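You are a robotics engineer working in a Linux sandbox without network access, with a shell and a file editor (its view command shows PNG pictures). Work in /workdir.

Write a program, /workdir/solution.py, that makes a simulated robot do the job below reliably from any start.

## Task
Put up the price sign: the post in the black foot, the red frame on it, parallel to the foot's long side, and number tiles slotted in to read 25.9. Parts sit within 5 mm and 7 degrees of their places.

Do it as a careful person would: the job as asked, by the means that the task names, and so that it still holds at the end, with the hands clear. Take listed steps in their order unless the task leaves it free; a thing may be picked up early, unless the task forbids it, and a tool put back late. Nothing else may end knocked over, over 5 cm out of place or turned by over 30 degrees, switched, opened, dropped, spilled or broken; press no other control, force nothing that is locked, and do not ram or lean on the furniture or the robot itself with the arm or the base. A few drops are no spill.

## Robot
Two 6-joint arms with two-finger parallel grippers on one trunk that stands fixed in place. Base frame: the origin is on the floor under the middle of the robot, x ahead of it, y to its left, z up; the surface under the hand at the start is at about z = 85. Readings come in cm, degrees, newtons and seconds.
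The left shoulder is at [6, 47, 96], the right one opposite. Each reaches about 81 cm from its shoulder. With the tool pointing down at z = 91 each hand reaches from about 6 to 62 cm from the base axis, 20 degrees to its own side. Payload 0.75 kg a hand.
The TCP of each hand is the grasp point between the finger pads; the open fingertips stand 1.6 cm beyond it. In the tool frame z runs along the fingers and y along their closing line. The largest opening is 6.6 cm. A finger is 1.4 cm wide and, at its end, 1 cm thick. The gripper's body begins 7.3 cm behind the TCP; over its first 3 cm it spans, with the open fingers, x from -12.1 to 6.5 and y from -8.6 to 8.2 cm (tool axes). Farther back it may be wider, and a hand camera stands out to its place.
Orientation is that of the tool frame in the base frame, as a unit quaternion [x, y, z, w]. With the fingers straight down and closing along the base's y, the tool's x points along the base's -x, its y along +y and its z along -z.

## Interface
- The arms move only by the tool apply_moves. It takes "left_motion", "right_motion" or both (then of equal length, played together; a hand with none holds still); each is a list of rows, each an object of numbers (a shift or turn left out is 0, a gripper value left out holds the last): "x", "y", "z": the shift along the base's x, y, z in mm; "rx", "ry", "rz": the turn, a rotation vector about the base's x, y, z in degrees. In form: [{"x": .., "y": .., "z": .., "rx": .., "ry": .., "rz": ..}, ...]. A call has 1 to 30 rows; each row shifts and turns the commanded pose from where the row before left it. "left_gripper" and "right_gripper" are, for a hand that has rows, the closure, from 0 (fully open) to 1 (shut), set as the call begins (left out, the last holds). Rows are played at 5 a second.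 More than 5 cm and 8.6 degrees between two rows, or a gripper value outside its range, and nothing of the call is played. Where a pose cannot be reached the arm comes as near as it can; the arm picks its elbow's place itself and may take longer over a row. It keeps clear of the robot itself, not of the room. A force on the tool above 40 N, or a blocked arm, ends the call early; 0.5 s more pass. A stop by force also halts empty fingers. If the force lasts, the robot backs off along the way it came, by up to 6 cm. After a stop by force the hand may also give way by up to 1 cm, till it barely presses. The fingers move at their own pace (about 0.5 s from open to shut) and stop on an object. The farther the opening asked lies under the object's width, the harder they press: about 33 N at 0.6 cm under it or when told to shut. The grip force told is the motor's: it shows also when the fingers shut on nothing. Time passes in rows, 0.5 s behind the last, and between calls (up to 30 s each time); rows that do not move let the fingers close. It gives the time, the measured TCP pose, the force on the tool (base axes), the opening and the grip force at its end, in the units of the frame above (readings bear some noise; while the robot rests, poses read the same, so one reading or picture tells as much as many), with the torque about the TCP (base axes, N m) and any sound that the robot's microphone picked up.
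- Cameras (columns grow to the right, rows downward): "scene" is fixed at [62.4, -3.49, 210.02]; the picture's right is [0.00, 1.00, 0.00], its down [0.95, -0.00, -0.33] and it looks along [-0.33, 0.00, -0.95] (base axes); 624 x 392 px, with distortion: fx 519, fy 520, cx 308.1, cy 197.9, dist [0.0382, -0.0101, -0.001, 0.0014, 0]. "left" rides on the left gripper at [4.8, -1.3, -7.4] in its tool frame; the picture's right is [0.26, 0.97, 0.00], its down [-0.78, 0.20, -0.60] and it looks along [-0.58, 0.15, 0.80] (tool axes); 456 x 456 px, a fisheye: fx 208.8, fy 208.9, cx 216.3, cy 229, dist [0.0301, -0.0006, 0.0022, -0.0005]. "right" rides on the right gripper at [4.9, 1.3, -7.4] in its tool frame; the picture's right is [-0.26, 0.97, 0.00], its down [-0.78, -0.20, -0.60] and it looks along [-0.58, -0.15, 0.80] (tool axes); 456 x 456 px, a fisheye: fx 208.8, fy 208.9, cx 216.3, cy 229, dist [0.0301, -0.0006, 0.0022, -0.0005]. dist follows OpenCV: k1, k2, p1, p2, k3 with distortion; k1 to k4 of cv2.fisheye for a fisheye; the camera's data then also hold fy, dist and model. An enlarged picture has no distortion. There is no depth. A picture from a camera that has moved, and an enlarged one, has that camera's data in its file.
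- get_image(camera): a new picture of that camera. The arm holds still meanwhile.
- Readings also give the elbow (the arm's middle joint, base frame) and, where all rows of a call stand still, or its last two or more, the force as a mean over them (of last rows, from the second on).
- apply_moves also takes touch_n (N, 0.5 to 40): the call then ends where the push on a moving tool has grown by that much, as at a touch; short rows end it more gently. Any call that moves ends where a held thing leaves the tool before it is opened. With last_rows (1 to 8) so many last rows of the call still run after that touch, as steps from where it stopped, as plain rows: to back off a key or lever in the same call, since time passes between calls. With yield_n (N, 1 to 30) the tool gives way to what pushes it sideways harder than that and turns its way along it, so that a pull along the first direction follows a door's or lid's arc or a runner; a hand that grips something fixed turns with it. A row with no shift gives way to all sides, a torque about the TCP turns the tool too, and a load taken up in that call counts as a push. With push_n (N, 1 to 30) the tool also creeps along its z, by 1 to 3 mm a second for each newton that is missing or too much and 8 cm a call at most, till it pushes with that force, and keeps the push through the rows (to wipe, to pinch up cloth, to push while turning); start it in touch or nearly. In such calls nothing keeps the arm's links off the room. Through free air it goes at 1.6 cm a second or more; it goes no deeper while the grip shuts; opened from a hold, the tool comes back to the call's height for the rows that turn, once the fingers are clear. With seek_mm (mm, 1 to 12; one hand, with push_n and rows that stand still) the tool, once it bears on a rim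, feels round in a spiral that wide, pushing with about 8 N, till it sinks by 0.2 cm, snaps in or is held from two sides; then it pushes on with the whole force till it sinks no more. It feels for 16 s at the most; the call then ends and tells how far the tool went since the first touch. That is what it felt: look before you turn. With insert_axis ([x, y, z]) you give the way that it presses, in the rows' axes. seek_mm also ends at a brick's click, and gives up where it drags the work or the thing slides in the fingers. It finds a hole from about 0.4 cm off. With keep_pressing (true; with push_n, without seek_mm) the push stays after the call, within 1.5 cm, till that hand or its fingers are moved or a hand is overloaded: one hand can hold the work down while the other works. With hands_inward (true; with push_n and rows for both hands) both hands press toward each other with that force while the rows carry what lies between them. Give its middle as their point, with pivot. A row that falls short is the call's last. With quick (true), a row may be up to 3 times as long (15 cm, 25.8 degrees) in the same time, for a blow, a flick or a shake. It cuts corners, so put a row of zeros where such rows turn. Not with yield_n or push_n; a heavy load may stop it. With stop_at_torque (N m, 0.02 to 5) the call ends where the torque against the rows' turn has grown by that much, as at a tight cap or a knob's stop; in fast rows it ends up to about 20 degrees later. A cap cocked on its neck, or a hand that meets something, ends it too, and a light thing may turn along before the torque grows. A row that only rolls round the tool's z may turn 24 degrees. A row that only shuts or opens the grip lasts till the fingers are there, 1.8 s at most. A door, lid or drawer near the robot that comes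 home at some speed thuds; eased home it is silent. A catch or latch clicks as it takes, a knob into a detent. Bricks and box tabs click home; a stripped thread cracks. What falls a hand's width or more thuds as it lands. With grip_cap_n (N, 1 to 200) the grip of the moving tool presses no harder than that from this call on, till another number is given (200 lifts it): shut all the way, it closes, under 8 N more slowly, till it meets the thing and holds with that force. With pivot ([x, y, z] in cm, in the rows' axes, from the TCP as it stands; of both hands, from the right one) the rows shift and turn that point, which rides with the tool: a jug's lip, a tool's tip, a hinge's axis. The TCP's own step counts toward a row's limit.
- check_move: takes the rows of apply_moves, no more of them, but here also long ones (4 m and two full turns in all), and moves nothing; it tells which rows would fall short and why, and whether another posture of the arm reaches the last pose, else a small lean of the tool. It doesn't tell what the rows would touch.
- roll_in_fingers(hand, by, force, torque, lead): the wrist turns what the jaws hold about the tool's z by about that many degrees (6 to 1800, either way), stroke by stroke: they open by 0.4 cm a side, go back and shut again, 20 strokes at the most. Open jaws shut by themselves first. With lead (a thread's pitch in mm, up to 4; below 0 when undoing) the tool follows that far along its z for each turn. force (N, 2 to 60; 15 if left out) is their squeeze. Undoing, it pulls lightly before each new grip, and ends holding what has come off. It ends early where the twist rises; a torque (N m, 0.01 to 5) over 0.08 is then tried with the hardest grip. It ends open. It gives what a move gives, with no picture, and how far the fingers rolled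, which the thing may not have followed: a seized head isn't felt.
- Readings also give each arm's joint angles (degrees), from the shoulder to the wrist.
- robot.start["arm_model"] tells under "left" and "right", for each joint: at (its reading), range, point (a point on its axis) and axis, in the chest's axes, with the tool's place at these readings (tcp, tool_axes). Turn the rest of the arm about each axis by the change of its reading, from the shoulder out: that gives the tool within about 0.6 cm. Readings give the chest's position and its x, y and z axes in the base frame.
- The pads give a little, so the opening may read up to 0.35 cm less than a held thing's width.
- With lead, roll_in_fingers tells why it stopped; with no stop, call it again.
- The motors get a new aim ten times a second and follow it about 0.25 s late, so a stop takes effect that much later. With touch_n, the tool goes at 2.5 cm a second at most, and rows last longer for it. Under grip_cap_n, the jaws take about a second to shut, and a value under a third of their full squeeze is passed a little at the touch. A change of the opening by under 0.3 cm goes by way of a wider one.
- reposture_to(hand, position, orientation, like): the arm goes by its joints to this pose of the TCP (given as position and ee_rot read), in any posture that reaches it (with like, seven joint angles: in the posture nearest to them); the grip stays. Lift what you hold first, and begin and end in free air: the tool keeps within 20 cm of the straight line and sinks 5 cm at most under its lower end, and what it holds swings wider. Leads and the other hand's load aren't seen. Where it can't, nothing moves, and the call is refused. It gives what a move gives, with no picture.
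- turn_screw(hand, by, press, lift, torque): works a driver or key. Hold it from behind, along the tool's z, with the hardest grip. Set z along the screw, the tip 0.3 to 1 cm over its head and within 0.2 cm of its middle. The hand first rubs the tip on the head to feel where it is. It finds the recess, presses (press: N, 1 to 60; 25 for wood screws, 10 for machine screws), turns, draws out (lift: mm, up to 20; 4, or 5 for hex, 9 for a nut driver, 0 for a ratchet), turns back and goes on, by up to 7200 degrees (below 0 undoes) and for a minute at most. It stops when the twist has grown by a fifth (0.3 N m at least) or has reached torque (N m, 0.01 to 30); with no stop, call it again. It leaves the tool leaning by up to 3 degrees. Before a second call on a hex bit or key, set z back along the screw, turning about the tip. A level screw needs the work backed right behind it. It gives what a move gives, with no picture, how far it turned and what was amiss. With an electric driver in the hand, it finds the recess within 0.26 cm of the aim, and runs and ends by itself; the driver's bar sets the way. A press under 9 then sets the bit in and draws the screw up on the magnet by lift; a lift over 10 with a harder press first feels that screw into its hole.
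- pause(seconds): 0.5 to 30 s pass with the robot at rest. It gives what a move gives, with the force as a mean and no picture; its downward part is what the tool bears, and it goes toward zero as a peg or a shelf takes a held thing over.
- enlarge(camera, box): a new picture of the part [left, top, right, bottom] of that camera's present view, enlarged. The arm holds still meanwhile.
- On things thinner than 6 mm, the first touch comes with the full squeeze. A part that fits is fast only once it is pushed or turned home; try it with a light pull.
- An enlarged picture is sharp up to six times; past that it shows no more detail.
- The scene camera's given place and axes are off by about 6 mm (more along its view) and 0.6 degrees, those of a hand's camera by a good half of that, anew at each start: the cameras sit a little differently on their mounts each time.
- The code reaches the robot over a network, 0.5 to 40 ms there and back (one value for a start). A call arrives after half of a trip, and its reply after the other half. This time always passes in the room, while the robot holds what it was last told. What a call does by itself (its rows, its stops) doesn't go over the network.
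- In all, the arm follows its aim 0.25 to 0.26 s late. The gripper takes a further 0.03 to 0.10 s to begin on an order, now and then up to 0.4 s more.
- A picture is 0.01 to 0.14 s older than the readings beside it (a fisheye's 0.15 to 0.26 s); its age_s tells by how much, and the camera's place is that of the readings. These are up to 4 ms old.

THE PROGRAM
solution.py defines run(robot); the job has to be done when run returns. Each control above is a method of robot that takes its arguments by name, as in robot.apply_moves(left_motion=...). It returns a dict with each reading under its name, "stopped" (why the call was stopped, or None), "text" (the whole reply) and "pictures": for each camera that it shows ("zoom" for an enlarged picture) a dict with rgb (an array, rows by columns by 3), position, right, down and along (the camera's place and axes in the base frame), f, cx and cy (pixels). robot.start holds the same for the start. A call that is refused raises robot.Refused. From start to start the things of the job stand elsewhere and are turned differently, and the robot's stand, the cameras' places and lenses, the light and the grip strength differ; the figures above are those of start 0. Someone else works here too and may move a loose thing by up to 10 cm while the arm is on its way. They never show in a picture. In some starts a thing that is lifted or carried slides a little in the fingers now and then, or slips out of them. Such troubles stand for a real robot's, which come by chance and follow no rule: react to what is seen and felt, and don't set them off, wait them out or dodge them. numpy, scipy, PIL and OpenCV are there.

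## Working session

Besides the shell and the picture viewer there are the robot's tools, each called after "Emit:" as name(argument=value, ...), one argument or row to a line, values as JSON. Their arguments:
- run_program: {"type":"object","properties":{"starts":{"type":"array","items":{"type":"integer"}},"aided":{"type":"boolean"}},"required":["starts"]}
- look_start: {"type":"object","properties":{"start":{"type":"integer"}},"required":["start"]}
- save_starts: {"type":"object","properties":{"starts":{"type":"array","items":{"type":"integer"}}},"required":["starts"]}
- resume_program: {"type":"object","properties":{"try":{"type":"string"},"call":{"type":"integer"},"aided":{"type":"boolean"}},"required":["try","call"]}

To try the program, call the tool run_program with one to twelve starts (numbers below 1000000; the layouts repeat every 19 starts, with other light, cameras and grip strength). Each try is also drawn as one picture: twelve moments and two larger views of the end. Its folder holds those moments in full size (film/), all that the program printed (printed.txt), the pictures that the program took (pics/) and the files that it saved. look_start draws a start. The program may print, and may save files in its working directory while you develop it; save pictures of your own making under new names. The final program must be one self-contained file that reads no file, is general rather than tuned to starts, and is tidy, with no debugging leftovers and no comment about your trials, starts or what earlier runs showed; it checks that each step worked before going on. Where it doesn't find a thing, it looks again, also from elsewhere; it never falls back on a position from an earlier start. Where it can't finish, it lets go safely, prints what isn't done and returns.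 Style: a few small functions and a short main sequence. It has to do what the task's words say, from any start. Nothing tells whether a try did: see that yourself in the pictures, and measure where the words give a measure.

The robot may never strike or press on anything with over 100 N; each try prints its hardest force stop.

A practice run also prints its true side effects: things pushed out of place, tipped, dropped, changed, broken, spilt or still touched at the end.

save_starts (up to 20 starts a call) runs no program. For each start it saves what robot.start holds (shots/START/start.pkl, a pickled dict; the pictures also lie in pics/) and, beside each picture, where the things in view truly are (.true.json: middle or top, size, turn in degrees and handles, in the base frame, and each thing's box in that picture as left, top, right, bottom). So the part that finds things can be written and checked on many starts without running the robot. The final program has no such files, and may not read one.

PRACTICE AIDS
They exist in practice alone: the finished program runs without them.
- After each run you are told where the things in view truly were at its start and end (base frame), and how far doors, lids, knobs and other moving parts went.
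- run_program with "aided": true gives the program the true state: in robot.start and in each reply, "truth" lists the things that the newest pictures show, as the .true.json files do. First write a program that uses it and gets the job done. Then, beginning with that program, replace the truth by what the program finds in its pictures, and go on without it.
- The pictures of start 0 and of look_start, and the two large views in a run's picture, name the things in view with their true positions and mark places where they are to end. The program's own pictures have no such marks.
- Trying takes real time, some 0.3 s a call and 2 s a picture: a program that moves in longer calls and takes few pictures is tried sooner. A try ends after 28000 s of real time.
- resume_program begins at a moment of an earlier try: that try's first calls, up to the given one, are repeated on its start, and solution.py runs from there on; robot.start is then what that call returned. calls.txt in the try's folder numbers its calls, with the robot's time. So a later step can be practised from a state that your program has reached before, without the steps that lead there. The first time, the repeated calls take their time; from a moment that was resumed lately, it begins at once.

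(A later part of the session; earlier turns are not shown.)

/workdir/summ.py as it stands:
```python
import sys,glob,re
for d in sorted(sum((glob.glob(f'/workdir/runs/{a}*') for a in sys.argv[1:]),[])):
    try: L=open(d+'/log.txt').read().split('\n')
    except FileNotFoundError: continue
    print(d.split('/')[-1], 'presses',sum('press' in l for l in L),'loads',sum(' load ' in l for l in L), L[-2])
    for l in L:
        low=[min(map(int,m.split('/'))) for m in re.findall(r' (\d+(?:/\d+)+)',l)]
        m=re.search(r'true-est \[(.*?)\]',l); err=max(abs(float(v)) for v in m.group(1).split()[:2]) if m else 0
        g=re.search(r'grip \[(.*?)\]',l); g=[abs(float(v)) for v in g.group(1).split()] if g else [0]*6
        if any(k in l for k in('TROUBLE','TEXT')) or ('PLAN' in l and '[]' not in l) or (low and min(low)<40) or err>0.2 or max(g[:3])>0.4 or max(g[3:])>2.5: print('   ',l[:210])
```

```bash
cd /workdir && python summ.py 044 | grep -v " load " | cut -c1-200; grep -v "find holder\|see " runs/044_start166/log.txt | cut -c1-170 | head -60
```

```text
044_start147 presses 6 loads 10 [371 843s] END cpu 162
    [42 102s] PLAN 180 [('frame', [0.0, 12.0], 0), ('foot', [-10.0, -6.0], -85)] 10s
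    [84 224s] PLAN 180 [('foot', [-10.0, -6.0], -85)] 9s
    [214 512s]   seated frame True share 0.98 height 0.00 true-est [-0.10  0.26 -0.10] yaw -0 tilts 0 0
044_start156 presses 5 loads 10 [344 741s] END cpu 96
    [45 104s] PLAN 180 [('foot', [-3.0, -2.0], 13)] 4s
    [182 392s]   seated frame True share 0.94 height 0.00 true-est [ 0.09 -0.26 -0.10] yaw -0 tilts 0 0
044_start158 presses 5 loads 10 [438 909s] END cpu 184
    [30 66s] TROUBLE the frame is not where it was
    [32 68s] TROUBLE the frame is not where it was
    [32 68s] TROUBLE the frame's front is not made out
    [64 149s] TROUBLE the frame is not where it was
    [66 151s] TROUBLE the frame is not where it was
    [66 151s] TROUBLE the frame's front is not made out
    [89 200s] PLAN 180 [('foot', [-2.0, -3.0], 0)] 3s
    [97 218s] TROUBLE the foot is not where it was
    [109 232s] PLAN 180 [('foot', [0.0, -12.0], -13)] 9s
    [118 260s] TROUBLE the foot has moved
    [127 271s] PLAN 180 [('foot', [0.0, -12.0], -13)] 10s
    [136 297s] TROUBLE the foot has moved
    [146 310s] PLAN 180 [('foot', [0.0, -12.0], -13)] 9s
    [155 336s] TROUBLE the foot has moved
    [165 349s] PLAN 180 [('foot', [0.0, -12.0], -13)] 11s
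    [387 797s]   seated tile True share 0.95 height 0.00 true-est [-0.11  0.41 -0.06] yaw -0 tilts 0 0
    [436 893s]   seated tile True share 1.00 height 0.00 true-est [-0.10  0.35 -0.09] yaw 1 tilts 0 0
044_start159 presses 5 loads 10 [334 704s] END cpu 100
    [49 114s] PLAN 0 [('foot', [0.0, -4.0], 26)] 3s
044_start161 presses 6 loads 11 [326 644s] END cpu 91
    [38 85s] PLAN 180 [('foot', [0.0, 0.0], -26)] 1s
    [322 627s]   seated tile True share 1.00 height 0.00 true-est [-0.22 -0.07 -0.09] yaw 0 tilts 0 0
044_start162 presses 5 loads 10 [320 668s] END cpu 94
    [49 116s] PLAN 0 [('foot', [0.0, -0.0], -65)] 3s
    [168 352s]   seated frame True share 0.97 height 0.00 true-est [ 0.07 -0.31 -0.10] yaw -0 tilts 0 0
044_start164 presses 5 loads 10 [285 571s] END cpu 76
044_start165 presses 5 loads 10 [309 639s] END cpu 94
    [36 81s] PLAN 0 [('foot', [-4.0, 0.0], 65)] 4s
044_start166 presses 5 loads 5 [325 664s] END cpu 131
    [41 97s] PLAN 0 [('foot', [-3.0, -2.0], -65)] 10s
    [64 152s] PLAN 0 [('foot', [0.0, 0.0], 0)] 9s
    [88 213s] PLAN 0 [('foot', [0.0, 0.0], 0)] 9s
    [111 271s] PLAN 0 [('foot', [0.0, 0.0], 0)] 9s
    [134 329s] PLAN 0 [('foot', [0.0, -4.0], -13)] 10s
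    [157 389s] PLAN 180 [('frame', [0.0, 12.0], 0), ('foot', [-8.0, 0.0], 0)] 8s
    [276 618s] TROUBLE the arms cannot reach the sign
    [288 632s] TROUBLE the arms cannot reach the sign
    [298 640s] TROUBLE the arms cannot reach the sign
    [307 648s] TROUBLE the arms cannot reach the sign
    [316 656s] TROUBLE the arms cannot reach the sign
    [325 664s] TROUBLE the arms cannot reach the sign
    [325 664s] TROUBLE too many setbacks
044_start167 presses 7 loads 12 [384 793s] END cpu 127
    [46 118s] PLAN 180 [('foot', [-2.0, -3.0], 26)] 2s
    [55 137s] TROUBLE the foot is not where it was
    [69 155s] PLAN 180 [('foot', [-12.0, 0.0], 13)] 5s
    [103 240s] s024 look right holder [-0.11 -0.12  0.07 -0.12  0.71 -0.23] 79/37
044_start168 presses 5 loads 10 [330 694s] END cpu 115
    [37 85s] PLAN 180 [('foot', [-8.0, -0.0], 45)] 14s
    [46 116s] TROUBLE the foot is not where it was
    [60 132s] PLAN 180 [('foot', [-10.0, -6.0], 45)] 16s
044_start169 presses 7 loads 12 [371 758s] END cpu 106
    [40 87s] PLAN 180 [('foot', [-3.0, -2.0], 13)] 2s
    [49 107s] TROUBLE the foot is not where it was
    [62 123s] PLAN 180 [('foot', [-2.0, -3.0], 26)] 2s
    [368 740s]   seated tile True share 0.99 height 0.00 true-est [-0.07 -0.21 -0.09] yaw 0 tilts 0 0
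[4 11s] s001 find foot scene [49.86 10.13 87.08] x [-0.89  0.45  0.00] z [0.00 0.00 1.00] 100 [49.2, 10.0, 86.9] 154.0 0
[5 11s] s002 find frame scene [38.48 12.79 90.58] x [0.08 1.00 0.00] z [0.00 0.00 1.00] 99 [37.6, 11.6, 88.8] 86.0 0
[15 40s] s005 mount left [ 4.71 -1.65 -7.21] ['0.90', '1.00', '1.00']
[18 41s] s006 look left foot [-0.57  0.01 -0.08 -0.37 -2.03  3.80] 98/99
[24 57s] s007 mount right [ 4.55  1.12 -7.44] ['1.00', '0.98', '0.98']
[27 59s] s008 look right foot [-0.29 -0.62 -0.30 -2.30 -0.61  1.31] 100/99
[34 75s] s009 look left frame [-0.12  0.06 -0.21  0.71  0.50  0.04] 98/99
[40 89s] s010 look right holder [ 0.18  0.14  0.03  0.61  1.32 -0.29] 81/93
[41 97s] PLAN 0 [('foot', [-3.0, -2.0], -65)] 10s
[41 97s] GRASP foot left x 0.0 heading 180 tilt 25  strain 0.04
[46 116s] s011 look left foot [ 0.06 -0.07  0.15 -0.65 -0.61  0.01] 96/96
[50 122s] s012 look left foot [-0.01 -0.15  0.23 -0.80  0.16  0.18] 72/100
[53 130s]   held 2.77 [ 0.04  0.00 -0.03  0.00 -0.07  0.00]
[62 152s] s013 find foot scene [46.48  8.31 87.08] x [0.01 1.00 0.00] z [0.00 0.00 1.00] 91 [46.0, 8.4, 86.9] 90.0 0
[63 152s] s014 find frame scene [38.48 12.79 90.58] x [0.08 1.00 0.00] z [0.00 0.00 1.00] 100 [37.6, 11.6, 88.8] 86.0 0
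[64 152s] PLAN 0 [('foot', [0.0, 0.0], 0)] 9s
[64 152s] GRASP foot left x 0.0 heading 180 tilt 30  strain 0.09
[70 175s] s016 look left foot [-0.05 -0.09  0.32  0.24  0.74 -0.25] 97/70
[74 181s] s017 look left foot [-0.12 -0.15  0.25  1.28  1.17  0.16] 93/100
[77 190s]   held 2.81 [-0.07  0.00 -0.01  0.00  0.21  0.00]
[86 213s] s018 find foot scene [46.20  8.74 87.08] x [0.01 1.00 0.00] z [0.00 0.00 1.00] 91 [45.7, 8.9, 86.9] 90.0 0
[87 213s] s019 find frame scene [38.48 12.79 90.58] x [0.08 1.00 0.00] z [0.00 0.00 1.00] 100 [37.6, 11.6, 88.8] 86.0 0
[88 213s] PLAN 0 [('foot', [0.0, 0.0], 0)] 9s
[88 213s] GRASP foot left x 0.0 heading 180 tilt 30  strain 0.01
[94 235s] s021 look left foot [-0.01 -0.02  0.22 -0.08  0.26 -0.20] 100/75
[98 241s] s022 look left foot [ 0.01 -0.14  0.03 -0.13  0.32 -0.07] 95/100
[100 248s]   held 2.75 [ 0.04  0.00 -0.02  0.00  0.43  0.00]
[109 271s] s023 find foot scene [46.12  8.91 87.08] x [0.02 1.00 0.00] z [0.00 0.00 1.00] 93 [45.7, 9.0, 86.9] 90.0 0
[110 271s] s024 find frame scene [38.48 12.79 90.58] x [0.08 1.00 0.00] z [0.00 0.00 1.00] 100 [37.6, 11.6, 88.8] 86.0 0
[111 271s] PLAN 0 [('foot', [0.0, 0.0], 0)] 9s
[111 271s] GRASP foot left x 0.0 heading 180 tilt 30  strain 0.00
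[117 294s] s026 look left foot [-0.07 -0.03  0.21 -0.22  0.25 -0.26] 98/60
[121 300s] s027 look left foot [-0.02 -0.06  0.08  0.12  0.01 -0.26] 96/100
[123 307s]   held 2.79 [-0.09  0.00  0.00  0.00  0.17  0.00]
[132 329s] s028 find foot scene [45.95  9.16 87.08] x [0.02 1.00 0.00] z [0.00 0.00 1.00] 91 [45.5, 9.3, 86.9] 90.0 0
[133 329s] s029 find frame scene [38.48 12.79 90.58] x [0.08 1.00 0.00] z [0.00 0.00 1.00] 100 [37.6, 11.6, 88.8] 86.0 0
[134 329s] PLAN 0 [('foot', [0.0, -4.0], -13)] 10s
[134 329s] GRASP foot left x 0.0 heading 180 tilt 30  strain 0.00
[140 354s] s031 look left foot [-0.01  0.02  0.21 -0.24 -0.15 -0.31] 95/55
[144 360s] s032 look left foot [-0.02  0.07  0.05  1.00 -0.10 -0.19] 96/100
[146 366s]   held 2.78 [-0.01  0.00  0.08  0.00  0.39  0.00]
[155 389s] s033 find foot scene [47.01  6.21 87.08] x [0.22 0.98 0.00] z [0.00 0.00 1.00] 96 [46.4, 6.1, 86.9] 78.0 0
[156 389s] s034 find frame scene [38.47 12.79 90.58] x [0.08 1.00 0.00] z [0.00 0.00 1.00] 99 [37.6, 11.6, 88.8] 86.0 0
[157 389s] PLAN 180 [('frame', [0.0, 12.0], 0), ('foot', [-8.0, 0.0], 0)] 8s
[157 389s] GRASP frame left x -1.1 heading 180 tilt 30  strain 0.00
[163 410s] s036 look left frame [ 0.31  0.04 -0.01 -0.48  0.54  0.19] 83/100
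[167 418s] s037 look left frame [ 0.47 -0.04 -0.36 -0.78  0.01  0.55] 60/70
[169 425s]   held 1.07 [ 0.02  0.00  0.02  0.00 -0.13  0.00]
[175 444s]   press (0.03 0.06 1.10|2) (-0.01 -0.01 -0.05|4) (-0.09 -0.10 -0.06|9)
[181 457s] s038 find foot scene [47.09  6.24 87.08] x [0.22 0.98 0.00] z [0.00 0.00 1.00] 100 [46.4, 6.1, 86.9] 78.0 0
[182 457s] s039 find frame scene [38.69 25.35 90.58] x [0.08 1.00 0.00] z [0.00 0.00 1.00] 100 [37.7, 24.1, 88.8] 86.0 0
[183 457s] GRASP post right x 0.0 heading 180 tilt 60  strain 0.01
[189 471s] s041 look right holder [ 0.10  0.34  0.23 -0.15  0.26 -0.46] 94/96
[193 477s] s042 look right holder [ 0.07  0.30  0.25 -0.23  0.36 -0.51] 93/92
[195 483s]   held 1.48 [ 0.14  0.00 -0.08  0.00  0.37  0.00]
[206 504s] s043 load post off [ 0.29  0.19  2.91 -0.24 -0.63 -0.66] grip [ 0.10 -0.01  0.17 -0.16  0.82  0.02] 100/100/86/100 87/98/96/99 true-est [-0.02 -0.04 -0.11] yaw
[216 515s] s044 load post off [-0.07  0.00  1.38  0.69  0.62 -0.32] grip [ 0.11 -0.02  0.15 -0.46  0.92 -0.07] 100/100/90/88 89/98/86/98 true-est [ 0.01 -0.16 -0.08] yaw 
[221 527s]   press (-0.03 -0.08 3.10|4) (-0.24 0.07 2.43|5) (-0.53 0.12 2.41|9)
[232 539s] s045 load post off [-0.45  0.08  1.50  0.85  2.35 -0.36] grip [ 0.36 -0.00  0.06 -0.01 -1.46  0.32] 100/100/90/99 78/93/90/98 true-est [-0.06 -0.27  0.01] yaw 
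[237 551s]   press (0.11 0.31 3.10|3) (-0.08 0.42 2.52|5) (-0.42 0.45 2.50|10)
```

```bash
cd /workdir && grep -v "find holder" runs/044_start158/log.txt | cut -c1-150 | head -90
```

```text
[4 10s] s001 find foot scene [37.83  8.69 87.08] x [0.35 0.94 0.00] z [0.00 0.00 1.00] 96 [38.5, 7.9, 86.9] 69.0 0
[5 10s] s002 find frame scene [35.48 27.98 90.58] x [-0.86  0.51  0.00] z [0.00 0.00 1.00] 95 [36.8, 26.4, 88.8] 149.0 0
[9 24s]   see left aside 0 tilt 31 dist 17 strain 0.00
[11 24s] s004 mount left [ 5.09 -1.06 -7.29] ['0.96', '0.98', '1.00']
[14 25s] s005 look left foot [-1.04 -0.43 -1.03  1.07  0.31  3.26] 86/79
[18 43s]   see right aside 0 tilt 30 dist 21 strain 0.03
[20 43s] s006 mount right [ 4.55  1.32 -6.63] ['0.94', '0.98', '0.97']
[23 44s] s007 look right foot [ 0.10  0.70  0.37  0.39  1.44 -1.31] 96/99
[27 64s]   see left aside 0 tilt 36 dist 16 strain 0.00
[30 66s] TROUBLE the frame is not where it was
[30 66s] s008 look left frame [0.00 0.00 0.00 0.00 0.00 0.00] 9
[32 68s] TROUBLE the frame is not where it was
[32 68s] s009 look left frame [0.00 0.00 0.00 0.00 0.00 0.00] 16
[32 68s] TROUBLE the frame's front is not made out
[41 85s] s010 find foot scene [37.83  8.70 87.08] x [0.35 0.94 0.00] z [0.00 0.00 1.00] 94 [38.5, 7.9, 86.9] 69.0 0
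[44 85s] s011 find frame scene [36.67 26.83 90.58] x [ 0.86 -0.51  0.00] z [0.00 0.00 1.00] 62 [36.8, 26.4, 88.8] 149.0 0
[51 101s] s013 find frame left [37.04 27.16 90.58] x [ 0.85 -0.52  0.00] z [0.00 0.00 1.00] 53 [36.8, 26.4, 88.8] 149.0 0
[58 122s] s014 find frame right [36.70 26.83 90.58] x [ 0.84 -0.54  0.00] z [0.00 0.00 1.00] 48 [36.8, 26.4, 88.8] 149.0 0
[62 148s]   see left aside 0 tilt 46 dist 16 strain 0.00
[64 149s] TROUBLE the frame is not where it was
[64 149s] s015 look left frame [0.00 0.00 0.00 0.00 0.00 0.00] 7
[66 151s] TROUBLE the frame is not where it was
[66 151s] s016 look left frame [0.00 0.00 0.00 0.00 0.00 0.00] 17
[66 151s] TROUBLE the frame's front is not made out
[75 168s] s017 find foot scene [37.83  8.70 87.08] x [0.35 0.94 0.00] z [0.00 0.00 1.00] 94 [38.5, 7.9, 86.9] 69.0 0
[76 168s] s018 find frame scene [35.47 28.02 90.58] x [-0.86  0.51  0.00] z [0.00 0.00 1.00] 95 [36.8, 26.4, 88.8] 149.0 0
[79 176s]   see left aside 0 tilt 36 dist 16 strain 0.00
[82 177s] s020 look left frame [ 0.50  0.79  0.81  3.41  0.37 -0.40] 98/100
[85 190s]   see right aside 1 tilt 35 dist 17 strain 0.00
[88 191s] s021 look right holder [-0.26  0.34  0.11  0.21  0.48  0.20] 86/82
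[89 200s] PLAN 180 [('foot', [-2.0, -3.0], 0)] 3s
[89 200s] GRASP foot left x 0.0 heading -90 tilt 30  strain 0.00
[94 210s] s022 look left foot [-0.16 -0.35  0.04 -0.68  0.52  0.70] 93/100
[97 218s] TROUBLE the foot is not where it was
[97 218s] s023 look left foot [-0.16 -0.35  0.04 -0.68  0.52  0.70] 1
[107 232s] s024 find foot scene [33.65 17.66 87.08] x [0.20 0.98 0.00] z [0.00 0.00 1.00] 94 [34.4, 17.0, 86.9] 78.0 0
[108 232s] s025 find frame scene [35.47 27.96 90.58] x [-0.87  0.50  0.00] z [0.00 0.00 1.00] 95 [36.8, 26.4, 88.8] 149.0 0
[109 232s] PLAN 180 [('foot', [0.0, -12.0], -13)] 9s
[109 232s] GRASP foot left x 0.0 heading -90 tilt 25  strain 0.00
[114 253s] s027 look left foot [-0.06 -0.33 -0.05  0.02  0.61  0.08] 94/100
[118 260s] s028 look left foot [ 1.06 -0.23 -0.12  0.30 -0.71  0.72] 59/74
[118 260s] TROUBLE the foot has moved
[125 271s] s029 find foot scene [33.66 17.71 87.08] x [0.20 0.98 0.00] z [0.00 0.00 1.00] 94 [34.4, 17.0, 86.9] 78.0 0
[126 271s] s030 find frame scene [35.48 27.92 90.58] x [-0.86  0.51  0.00] z [0.00 0.00 1.00] 97 [36.8, 26.4, 88.8] 149.0 0
[127 271s] PLAN 180 [('foot', [0.0, -12.0], -13)] 10s
[127 271s] GRASP foot left x 0.0 heading -90 tilt 25  strain 0.00
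[132 290s] s032 look left foot [ 0.05 -0.19 -0.01 -0.13  0.07  0.18] 93/100
[136 297s] s033 look left foot [ 1.04 -0.10 -0.11  0.19 -0.85  0.64] 58/73
[136 297s] TROUBLE the foot has moved
[144 310s] s034 find foot scene [33.64 17.64 87.08] x [0.20 0.98 0.00] z [0.00 0.00 1.00] 94 [34.4, 17.0, 86.9] 78.0 0
[145 310s] s035 find frame scene [35.47 27.92 90.58] x [-0.86  0.51  0.00] z [0.00 0.00 1.00] 97 [36.8, 26.4, 88.8] 149.0 0
[146 310s] PLAN 180 [('foot', [0.0, -12.0], -13)] 9s
[146 310s] GRASP foot left x 0.0 heading -90 tilt 15  strain 0.00
[151 329s] s037 look left foot [-0.16 -0.02 -0.08 -0.35  0.68  0.24] 95/100
[155 336s] s038 look left foot [ 0.58  0.05  0.01  0.02 -0.44  0.55] 89/100
[155 336s] TROUBLE the foot has moved
[163 349s] s039 find foot scene [33.66 17.70 87.08] x [0.20 0.98 0.00] z [0.00 0.00 1.00] 96 [34.4, 17.0, 86.9] 78.0 0
[164 349s] s040 find frame scene [35.48 27.91 90.58] x [-0.86  0.51  0.00] z [0.00 0.00 1.00] 97 [36.8, 26.4, 88.8] 149.0 0
[165 349s] PLAN 180 [('foot', [0.0, -12.0], -13)] 11s
[165 349s] GRASP foot left x 0.0 heading 180 tilt 10  strain 0.00
[171 372s] s042 look left foot [ 0.53 -0.23  0.24 -1.24  0.69  0.07] 95/100
[175 379s] s043 look left foot [ 0.74 -0.55  0.15 -1.07  0.45  0.06] 88/58
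[177 386s]   held 2.84 [-0.10  0.00  0.03  0.00  0.23  0.00]
[186 410s] s044 find foot scene [34.41  5.76 87.08] x [0.40 0.91 0.00] z [0.00 0.00 1.00] 94 [35.0, 4.9, 86.9] 66.0 0
[187 410s] s045 find frame scene [35.48 27.94 90.58] x [-0.86  0.51  0.00] z [0.00 0.00 1.00] 95 [36.8, 26.4, 88.8] 149.0 0
[188 410s] PLAN 180 [] 0s
[188 410s] GRASP post left x 0.0 heading 0 tilt 40  strain 0.07
[194 422s] s047 look left holder [ 0.01  0.02 -0.21 -1.30 -1.87  0.79] 83/92
[198 429s] s048 look left holder [ 0.27  0.17 -0.25 -1.19 -2.07  0.74] 83/94
[200 437s]   held 1.49 [0.03 0.00 0.08 0.00 0.22 0.00]
[205 455s]   see right aside 9 tilt 50 dist 27 strain 0.33
[213 459s] s049 load post off [-0.27 -0.25  3.53  0.86 -1.33 -1.50] grip [-0.18  0.02  0.10  0.32  0.40  0.36] 100/94/99/67 78/93/90/88 true-est [ 0.0
[224 477s] s050 load post off [-0.03  0.08  0.81 -0.11  0.03  0.06] grip [-0.23  0.02  0.14  0.16  0.80  0.35] 100/100/98/100 82/96/91/98 true-est [ 0
[231 493s]   press (-0.01 -0.05 3.10|3) (0.06 0.04 2.06|4) (0.09 0.06 0.85|4) (0.19 0.09 0.15|8) (0.29 0.04 0.14|10)
[237 500s] s051 look right foot [-0.09 -0.07  0.20  0.36  0.12 -0.19] 87/90
[237 500s]   seated post True share 0.96 height 0.00 true-est [0.00 0.00 0.00] yaw -1 tilts 0 0
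[239 509s] PLAN 180 [] 0s
[239 509s] GRASP frame left x -7.1 heading 180 tilt 0  strain 0.00
[244 515s] s052 look left frame [ 0.65  0.49  0.35 -0.94 -0.58 -0.25] 93/90
[248 522s] s053 look left frame [ 0.90  0.49  0.55 -0.89 -0.63 -0.15] 86/86
[251 531s]   held 1.1 [-0.09  0.00 -0.02  0.00 -0.16  0.00]
[257 555s]   see right aside 39 tilt 60 dist 17 strain 0.42
[264 558s] s054 load frame off [ 0.03  0.09  2.94  0.22  1.23 -0.24] grip [-0.17  0.03  0.02  0.40  0.92  0.27] 94/100/97/90 93/79/97/85 true-est [-0.
[273 569s] s055 load frame off [-0.13 -0.11  1.51  0.31 -0.37  0.63] grip [-0.19  0.04  0.04  0.40  0.97  0.24] 88/97/100/93 94/77/97/85 true-est [-0.
[282 591s]   press (-0.05 -0.06 2.84|3) (-0.05 -0.03 1.66|3) (-0.05 -0.06 0.40|3) (0.00 0.05 0.05|2) (0.02 0.08 0.02|6)
[288 597s] s056 look right foot [ 0.28 -0.15 -0.30 -0.62 -0.74 -0.26] 85/97
[288 597s]   seated frame True share 0.96 height 0.00 true-est [-0.00  0.05 -0.10] yaw -0 tilts 0 0
[290 609s] GRASP tile right x 0.6 heading 180 tilt 40  strain 0.00
[297 626s] s057 look right holder [-0.11 -0.13  0.06  0.04  0.84  0.00] 84/95
[301 633s] s058 look right holder [-0.07 -0.20  0.06 -0.05  0.67 -0.08] 85/89
```

```bash
cd /workdir; ls src; wc -l src/*.py; cat src/g_plan.py
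```

```text
a_geometry.py
b_parts.py
c_vision.py
d_arm.py
e_find.py
f_bench.py
g_plan.py
h_job.py
  149 src/a_geometry.py
   67 src/b_parts.py
  241 src/c_vision.py
  267 src/d_arm.py
   91 src/e_find.py
  201 src/f_bench.py
  211 src/g_plan.py
  282 src/h_job.py
 1509 total


# ---------------------------------------------------------------- choosing grasps, viewpoints and the foot's place

def pinches(spots, tilts):
    """Hand poses, in a part's axes, whose pads meet at the spots (x, z, heading)."""
    return np.array([shift(x, 0, z) @ tool(heading, tilt) @ shift(-0.3, 0, -0.9)
                     for x, z, heading in spots for tilt in tilts])


def pinches_from_above(shape, spots):
    """Hand poses for a part that lies on either face, at spots (x, z, heading) in the axes of its resting pose."""
    poses = inverse(LYING[shape]) @ pinches(spots, range(-20, 55, 10))
    return np.vstack([poses, turn(z=180) @ poses])


SIDES = (0, 90, 180, 270)
EASY, TOO_HARD = 0.3, 1.3
WIDTHS = {FOOT: (2.7, 2.7, 0), POST: (1.6, 1.6, 0), FRAME: (0, 1.15, 3), TILE: (0, 0.4, 0)}  # gripped along x, y, z
GRASPS = {FOOT: pinches([(0, 2.8, heading) for heading in SIDES], range(0, 50, 5)),
          POST: pinches([(0, 9.0, heading) for heading in SIDES], range(20, 65, 5)),
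          FRAME: pinches([(x, 5.3, heading) for x in (-7.1, -1.1, 3.66, 8.2) for heading in (0, 180)], range(0, 75, 5)),
          TILE: pinches([(-0.6, 5.7, 0), (0.6, 5.7, 180)], range(10, 55, 5))}
RESCUES = {POST: pinches_from_above(POST, [(4, 0.9, 0), (4, 0.9, 180)]),
           FRAME: pinches_from_above(FRAME, [(x, 2.5, heading) for x in (-3.3, 3.3) for heading in (0, 180)])}


def width_of(part, grasp):
    return np.abs(grasp[:3, 1]) @ WIDTHS[part.shape]


class Seat(Body):
    """Where a part belongs; it goes in by depth if it is lined up within slack."""

    def __init__(self, parent, pose, depth=0.0, slack=0.3):
        super().__init__("seat", None, parent, pose)
        self.depth, self.slack = depth, slack

    def above(self, height):
        return shift(z=height) @ self.world @ shift(z=self.depth)

    def take(self, part):
        part.parent, part.pose, part.home = self.parent, self.pose, self.pose if self.parent else None


def seats_of(bench, part):
    """The seats that would do for a part: the post fits four ways round."""
    if part is bench.post:
        return [Seat(bench.foot, shift(z=1.2) @ turn(z=side), 2.6, 0.2) for side in SIDES]
    if part is bench.frame:
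        return [Seat(bench.post, turn(z=bench.facing - yaw_of(bench.post.pose)) @ shift(z=8.65), 2.35, 0.1)]
    return [Seat(bench.frame, shift(SLOTS[bench.digits.index(part)], 0, 3), 4.7, 0.1)]


def next_part(bench):
    """The post, the frame, then the tiles from the far end, so that the hand need not reach over one."""
    def nearness(tile):
        arm = min(bench.arms, key=lambda arm: np.linalg.norm((arm.shoulder - bench.holder.world)[:3, 3]))
        return -np.linalg.norm((arm.shoulder - seats_of(bench, tile)[0].world)[:3, 3])

    order = [bench.post, bench.frame, *sorted(bench.digits, key=nearness)]
    return next((part for part in order if not bench.in_place(part)), None)


def hand_at(pose, opening):
    palm = Body("hand", PALM, pose=pose)
    return [palm] + [Body("finger", FINGER, palm, finger) for finger in finger_poses(opening)]


def fits(bench, part, pose, grasp):
    """Whether there is room for a hand that holds the part at that pose."""
    palm, *fingers = hand_at(pose @ grasp, width_of(part, grasp) + 1.5)
    others = [other for other in bench.parts if not other.rides_on([part])]
    x, _, z = corners_of([palm]).T
    return ((z > BENCH + np.clip(7 + x - bench.bare[1][0], 2.5, 10)).all()
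            and all(gap_between(palm, other) > 0.35 for other in [Body("part", part.shape, pose=pose), *others])
            and all(gap_between(finger, other) > 0.05 for finger in fingers for other in others))


def efforts(bench, part, grasps, seat):
    """For each arm and grasp, how hard it is to take the part up and to bring it to the seat."""
    stations = np.array([part.world, shift(z=4) @ part.world, seat.world, seat.above(2)])
    poses = stations[:, None] @ grasps
    downward = -poses[..., 2, 2]
    price = 0.003 * np.abs(np.degrees(np.arccos(downward[0].clip(-1, 1))) - 30) + 0.015 * np.abs(grasps[:, 0, 3])
    strains = np.array([arm.strain(poses.reshape(-1, 4, 4)).reshape(downward.shape).max(axis=0) for arm in bench.arms])
    return np.where(downward.min(axis=0) > -0.1, strains ** 4 + price, np.inf)


def choose_grasp(bench, part, seats, limit=1.2 * TOO_HARD):
    """The easiest way to bring a part to a seat with room for the hand: its effort, arm, grasp and seat."""
    grasps = (RESCUES if lies(part) else GRASPS)[part.shape]
    if lies(part):
        grasps = grasps[grasps[:, 1, 2] * part.world[2, 1] < 0]
    table = np.array([efforts(bench, part, grasps, seat) for seat in seats])
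    order = np.argsort(table + bench.whims(table.shape), axis=None)
    for seat, arm, grasp in zip(*np.unravel_index(order[table.flat[order] <= limit], table.shape)):
        if all(fits(bench, part, pose, grasps[grasp]) for pose in (part.world, seats[seat].world)):
            return table[seat, arm, grasp], bench.arms[arm], grasps[grasp], seats[seat]
    raise Trouble(f"no hand can bring the {part.name} to its place")


def between(start, end, share):
    """A pose on the way from one place on the bench to another."""
    return shift(*(share * (end - start)[:3, 3])) @ start @ turn(z=share * yaw_of(inverse(start) @ end))


def has_room(bench, part, place):
    """Whether the part can stand at the place; the foot, which is too heavy to lift, has to slide there."""
    way = [between(part.pose, place, share) for share in (0.25, 0.5, 0.75) if part is bench.foot] + [place]
    return all(gap_between(Body("ghost", part.shape, pose=pose), other) > (0.8 if part is bench.foot else 2.5)
               for pose in way for other in bench.standing() if other is not part)


def moves_of(bench, part, distances, angles):
    """Moves of a part to places nearby on the bare bench, each with a price, the cheapest first."""
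    start, moves = part.root.pose, [(0.0, [])]
    here = shift(*start[:3, 3])
    for distance, angle in itertools.product(distances, sorted({*angles, *np.negative(angles)})):
        long_drag = part is bench.foot and (distance > 4 or abs(angle) > 26)
        price = 0.45 + distance / 70 + abs(angle) / 600 + 0.5 * long_drag
        for heading in range(0, 360, 30) if distance else [0]:
            place = here @ turn(z=heading) @ shift(x=distance) @ turn(z=angle - heading) @ inverse(here) @ start
            corners = apply(place, part.shape.corners)[:, :2]
            overhang = max((bench.bare[0] - corners).max(), 0.0)
            if overhang < 2 and (corners < bench.bare[1] - 1.5).all():
                moves.append((price + 0.3 * overhang, [(part, place)]))
    return sorted(moves, key=lambda option: option[0])


def rehearse(bench, moves, limit, given=None):
    """The greatest effort in building the sign after some moves on the bench; the given part is taken to be no work.

    A fallen frame may go on the post the wrong way round for the tiles, at a price: it can be turned afterwards.
    """
    before, worst, fallen = poses_of(bench.parts), EASY, lies(bench.frame)
    try:
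        if given:
            given.pose = NOWHERE.pose
        for part, place in moves:
            if not has_room(bench, part, place):
                return np.inf
            effort, _, _, seat = choose_grasp(bench, part, [Seat(None, place)], limit)
            worst = max(worst, effort)
            seat.take(part)
        while part := next_part(bench):
            seats = seats_of(bench, part)
            effort, _, _, seat = (0, None, None, seats[0]) if part is given else choose_grasp(bench, part, seats, limit)
            worst = max(worst, effort)
            seat.take(part)
        return worst
    except Trouble:
        return max(worst, limit) + 1 if fallen and bench.in_place(bench.frame) else np.inf
    finally:
        restore(before)


def step_nearer(bench, foot_moves):
    """For when no one move will do: the move that slides the foot nearest to the robot."""
    options = [(np.linalg.norm(place[:2, 3]) + 2 * price + 20 * bench.whims(None), place)
               for price, move in foot_moves for _, place in move]
    for _, place in sorted(options, key=lambda option: option[0]):
        with contextlib.suppress(Trouble):
            if has_room(bench, bench.foot, place) and choose_grasp(bench, bench.foot, [Seat(None, place)], TOO_HARD):
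                return [(bench.foot, place)]
    raise Trouble("the arms cannot reach the sign")


def plan_sign(bench):
    """Choose the sign's facing, and the moves of frame and foot on the bench after which the arms reach best."""
    foot, frame = bench.foot, bench.frame
    foot_moves = moves_of(bench, foot, () if bench.post.root is foot else (0, 4, 8, 12), (0, 13, 26, 45, 65, 85))
    frame_moves = moves_of(bench, frame, (0, 12) if frame.root is frame else (13, 19), range(0, 181, 30))
    least, best = 4.0, None
    for (price, foot_move), bench.facing in itertools.product(foot_moves, (0, 180)):
        bound = price + EASY < least and rehearse(bench, foot_move, min(least - price, TOO_HARD), given=frame)
        for extra, frame_move in frame_moves if bound else ():
            if price + extra + bound >= least:
                break
            cost = price + extra + rehearse(bench, frame_move + foot_move, min(least - price - extra, TOO_HARD))
            if cost < least:
                least, best = cost, (bench.facing, frame_move + foot_move)
    bench.facing, moves = best or (0, step_nearer(bench, foot_moves))
    return moves


def can_go(bench, arm, goal):
    """Whether the open hand is clear of everything at the goal, and of the other hand on the way there."""
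    def keeps_off(pose, bodies, margin):
        return all(gap_between(a, b) > margin for a in hand_at(pose, FULL_OPENING) for b in bodies)

    other = bench.other(arm)
    return (corners_of(hand_at(goal, FULL_OPENING))[:, 2].min() > BENCH + 12
            and keeps_off(goal, bench.parts + other.bodies, 4)
            and all(keeps_off(arm.pose_at(joints, arm.errors), other.bodies + bench.on(other.grip), 2.5)
                    for joints in arm.route(goal)[::-1]))


def go_and_see(bench, arms, point, headings, tilts):
    """Bring a hand to look at the point, about along one of the headings."""
    options = []
    for heading, aside, tilt, distance in itertools.product(headings, range(-60, 61, 10), tilts, (16, 21, 26)):
        pose = shift(*point) @ tool(heading + aside, tilt) @ shift(z=-distance)
        cost = (aside / 50) ** 2 + distance / 30 + 3 * bench.whims(None)
        options += [(cost + max(arm.strain(pose), 0.5) ** 2, arm, pose) for arm in arms]
    for _, arm, pose in sorted(options, key=lambda option: option[0]):
        if can_go(bench, arm, pose):
            arm.set_opening(FULL_OPENING)
            arm.travel(pose)
            return arm
    raise Trouble("there is no place to look from")
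```

```bash
cd /workdir; cat src/h_job.py
```

```text
# ---------------------------------------------------------------- the steps

TRIES = 6
NUDGES = 1.3 * np.array([(0, 0), (0, 1), (0, -1), (1, 0), (-1, 0)])


def get_bearings(bench):
    """Let each arm learn its camera's place and its own errors from a first look at the foot."""
    for arm in bench.arms:
        go_and_see(bench, [arm], bench.foot.world[:3, 3], [bearing((bench.foot.world - arm.shoulder)[:3, 3])], [30])
        calibrate(arm)
        look(bench, arm, bench.foot, corners_of([bench.foot], 2))
        park(arm)


def read_tiles(bench):
    """Find the tiles that bear the price's digits; tiles that show none are taken to face the other way."""
    holder = bench.holder
    try:
        arm = go_and_see(bench, bench.arms, apply(holder.world, [1.9, 0, 5]), [yaw_of(holder.world) + 90], [35])
        picture = look(bench, arm, holder, corners_of(bench.tiles, 1))
        scores = np.array([[resemblance(picture, tile, digit) for tile in bench.tiles] for digit in PRICE])
        if scores.max(axis=1).min() < 0.75 or len(set(scores.argmax(axis=1))) < len(PRICE):
            raise Trouble("the digits cannot be read")
    except Trouble:
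        holder.pose = turned_round(holder) if bench.setbacks % 2 else holder.pose
        raise
    bench.digits = [bench.tiles[index] for index in scores.argmax(axis=1)]
    park(arm)


def find_front(bench):
    """Tell the frame's front, which bears the yellow currency sign, from its back."""
    frame = bench.frame
    yaw = yaw_of(frame.world)
    arm = go_and_see(bench, bench.arms, apply(frame.world, [0, 0, 4]), [yaw + 90, yaw - 90], [35, 45])
    for frame.pose in (frame.pose, turned_round(frame)):
        front_seen = apply(inverse(frame.world), arm.camera.world[:3, 3])[1] < 0
        with contextlib.suppress(Trouble):
            if shows_yen(look(bench, arm, frame, corners_of([frame], 1)), frame) == front_seen:
                return park(arm)
    raise Trouble("the frame's front is not made out")


def take_hold(bench, arm, part, grasp):
    """Come down on a part, looking twice on the way, and grip it."""
    park(bench.other(arm))
    arm.width = width_of(part, grasp)
    arm.set_opening(arm.width + 2.2)
    focus = around((part.world @ grasp)[:3, 3] - [0, 0, 2], 4.5)
    arm.travel(shift(z=4) @ part.world @ grasp @ shift(z=-8))
    look(bench, arm, part.root, focus)
    arm.come_down(shift(z=3.5) @ part.world @ grasp, within=0.5)
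    expected = arm.hand.pose
    look(bench, arm, part.root, focus)
    if misfit(arm.hand.pose, expected) > 0.6:
        arm.hand.pose = expected
        raise Trouble(f"the {part.root.name} has moved")
    arm.come_down(shift(z=0.8 * lies(part)) @ part.world @ grasp, rise=3)
    if lies(part):
        arm.sink((arm.hand.world - part.world @ grasp)[2, 3])
    arm.set_opening(0)
    if not arm.grips_well():
        arm.set_opening(arm.width + 2.2)
        raise Trouble(f"the fingers missed the {part.name}")
    arm.grip.pose = arm.grip.home = in_plane(inverse(arm.hand.world) @ part.world @ grasp)
    arm.held, part.parent, part.pose, part.home = part, arm.grip, inverse(grasp), None


def release(arm, seat):
    """Let go of the held part on its seat and draw the fingers off it."""
    part, arm.held = arm.held, None
    arm.set_opening(arm.width + (1.5 if seat.parent else 3))
    seat.take(part)
    if abs(arm.hand.world[2, 1]) > 0.5:
        arm.follow([arm.hand.world @ shift(z=-0.5 * step) for step in range(1, 8)])
    arm.lift(4.5)


def hand_for(arm, pose):
    """The pose of the hand that brings what it holds to the given pose."""
    return pose @ inverse(arm.held.world) @ arm.hand.world


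def press_home(arm, seat):
    """Lower the held part till something stops it; tell how far above the seat it is."""
    return arm.sink((arm.held.world - seat.world)[2, 3])


def line_up(bench, arm, seat):
    """Bring the held part close over its seat, till a look bears out where it is thought to be."""
    for _ in range(3):
        if not arm.grips_well():
            raise Trouble(f"the {arm.held.name} has slipped")
        arm.come_down(hand_for(arm, seat.above(1.2)), rise=2, within=0.25)
        expected = inverse(seat.world) @ arm.held.world
        look_at_load(bench, arm, seat)
        if misfit(inverse(seat.world) @ arm.held.world, expected) < 3 * seat.slack:
            break


def insert(bench, arm, seat):
    """Put the held part into its seat while the other hand's camera watches from the side."""
    arm.travel(hand_for(arm, seat.above(3.5)))
    heading = bearing(arm.hand.world[:3, :3] @ [-0.3, 0, 1])
    go_and_see(bench, [bench.other(arm)], seat.above(1)[:3, 3], [heading + 90, heading - 90], [50, 60, 40])
    look_at_load(bench, arm, seat)
    for nudge in NUDGES:
        line_up(bench, arm, seat)
        arm.come_down(hand_for(arm, seat.above(0.45) @ shift(*nudge * seat.slack)), rise=2, within=seat.slack)
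        if press_home(arm, seat) < 0.4 * seat.depth:
            return release(arm, seat)
        arm.lift((seat.above(2) - arm.held.world)[2, 3])
    raise Trouble(f"the {arm.held.name} does not go in")


def set_down(arm, seat):
    """Lower the held part onto its seat by feel alone."""
    arm.travel(hand_for(arm, seat.above(3)))
    arm.come_down(hand_for(arm, seat.above(1)), within=0.3)
    press_home(arm, seat)
    release(arm, seat)


def drag(arm, seat):
    """Slide the held part over the bench, bearing some of its weight; a second pull makes up for the arm's give."""
    lead = arm.aims - arm.joints
    try:
        for count, height in ((24, 0.4), (6, 0.0)):
            arm.follow([hand_for(arm, shift(z=height) @ between(arm.held.world, seat.world, share))
                        for share in np.linspace(0, 1, count)])
        arm.play([arm.joints + lead])
    finally:
        release(arm, seat)


def is_seated(bench, arm, part):
    """Whether the arm's camera shows the part on its seat; if it stands proud, it keeps the pose that is seen."""
    try:
        picture = look(bench, arm, part.root, corners_of([part], 1.5))
    except Trouble:
        return False
    seated = agreement([picture], [part], bench.bodies)
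    share = best_fit([picture], [part], {part: [0.1, 0.1, 1.5, 1, 0.5, 1]}, bench.bodies, tries=3)
    if (part.pose - part.home)[2, 3] < 0.45 or share < seated + 0.02:
        part.pose = part.home
    return max(seated, share) > 0.72


def deliver(bench, arm, seat):
    """Bring the held part to the seat, and see that it is there."""
    part = arm.held
    if part is bench.foot:
        return drag(arm, seat)
    if seat.parent is None:
        return set_down(arm, seat)
    insert(bench, arm, seat)
    if not (is_seated(bench, bench.other(arm), part) and part.pose is part.home):
        part.parent = NOWHERE
        raise Trouble(f"the {part.name} is not seen in its place")
    park(bench.other(arm))


def transfer(bench, part, seats):
    """Take a part up and bring it to one of the seats."""
    _, arm, grasp, seat = choose_grasp(bench, part, seats)
    bench.errand = seats, Seat(part.parent, part.pose, 1.8 * bool(part.parent), 0.15)
    take_hold(bench, arm, part, grasp)
    if part is not bench.foot:
        arm.lift(7.5)
    deliver(bench, arm, seat)


def arrange(bench):
    """Move frame and foot on the bench, with a new plan after each move, till the arms can build the sign."""
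    for _ in range(TRIES):
        moves = plan_sign(bench)
        if not moves:
            return
        part, place = moves[0]
        transfer(bench, part, [Seat(None, place)])
        survey(bench)


def add_part(bench):
    """Put the next part into the sign, once the parts stand so that the arms can finish it."""
    if bench.on(bench.frame) == [bench.frame] and rehearse(bench, [], 1.2 * TOO_HARD) == np.inf:
        bench.frame.home = None
    if not bench.in_place(bench.frame):
        arrange(bench)
    if part := next_part(bench):
        transfer(bench, part, seats_of(bench, part))


def track_down(bench, part):
    """Find a lost part: where it was going, where it came from, or anywhere on the bench."""
    seats, source = bench.errand
    try:
        for seat in (seats[0], source):
            if seat.parent:
                seat.take(part)
                yaw = yaw_of(seat.world)
                arm = go_and_see(bench, bench.arms, seat.above(1)[:3, 3], [yaw + 90, yaw - 90], [50, 40])
                seated = is_seated(bench, arm, part)
                park(arm)
                if seated:
                    part.home = part.home if part.pose is part.home else None
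                    return
        if part.shape not in LYING:
            raise Trouble(f"the {part.name} is lost")
        part.parent, part.pose, part.home = None, source.world, None
        search(bench, bench.scene.whole(), [part])
    except Trouble:
        part.parent = NOWHERE
        raise


def recover(bench):
    """After a setback: see how things stand, and free the hands, onward if the grasp still suits, else back."""
    for arm in sorted(bench.arms, key=lambda arm: bool(arm.held)):
        arm.rest()
        if arm.held and arm.opening < 0.08:
            arm.held.parent, arm.held = NOWHERE, None
        if arm.held and not arm.grips_well():
            set_down(arm, bench.errand[1])
        if not arm.held:
            arm.set_opening(max(arm.opening, 2))
        park(arm)
    survey(bench)
    for part in bench.on(NOWHERE):
        track_down(bench, part)
    for arm in bench.arms:
        if arm.held:
            seats, source = bench.errand
            grasp = inverse(arm.held.world) @ arm.hand.world
            seats = [seat for seat in seats if bench.setbacks % 3 and seat.parent
                     and arm.strain(seat.above(2) @ grasp) < 1.1 and fits(bench, arm.held, seat.world, grasp)]
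            deliver(bench, arm, min(seats, key=lambda seat: arm.strain(seat.world @ grasp), default=source))


def persist(bench, step):
    """Take a step; if it does not work, recover and take it again."""
    for bench.setbacks in range(TRIES):
        try:
            if bench.setbacks:
                recover(bench)
            return step(bench)
        except Trouble as trouble:
            print("Setback:", trouble)
    raise Trouble("too many setbacks")


def withdraw(bench):
    """Put back what a hand still holds, bring both hands aside, and say what is not done."""
    for arm in bench.arms:
        with contextlib.suppress(Trouble):
            if arm.held:
                set_down(arm, bench.errand[1])
        with contextlib.suppress(Trouble):
            if arm.held:
                press_home(arm, bench.errand[1])
                release(arm, bench.errand[1])
            park(arm)
    placed = [bench.in_place(part) for part in (bench.post, bench.frame, *bench.digits)]
    for name, done in itertools.zip_longest(["post", "frame", *(f"tile {digit}" for digit in PRICE)], placed):
        if not done:
            print(f"Not done: the {name} is not in its place")


def run(robot):
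    bench = Bench(robot)
    try:
        for step in (survey, get_bearings, find_front, read_tiles):
            persist(bench, step)
        while next_part(bench):
            persist(bench, add_part)
    except (Trouble, robot.Refused) as trouble:
        print("Giving up:", trouble)
    finally:
        withdraw(bench)
```

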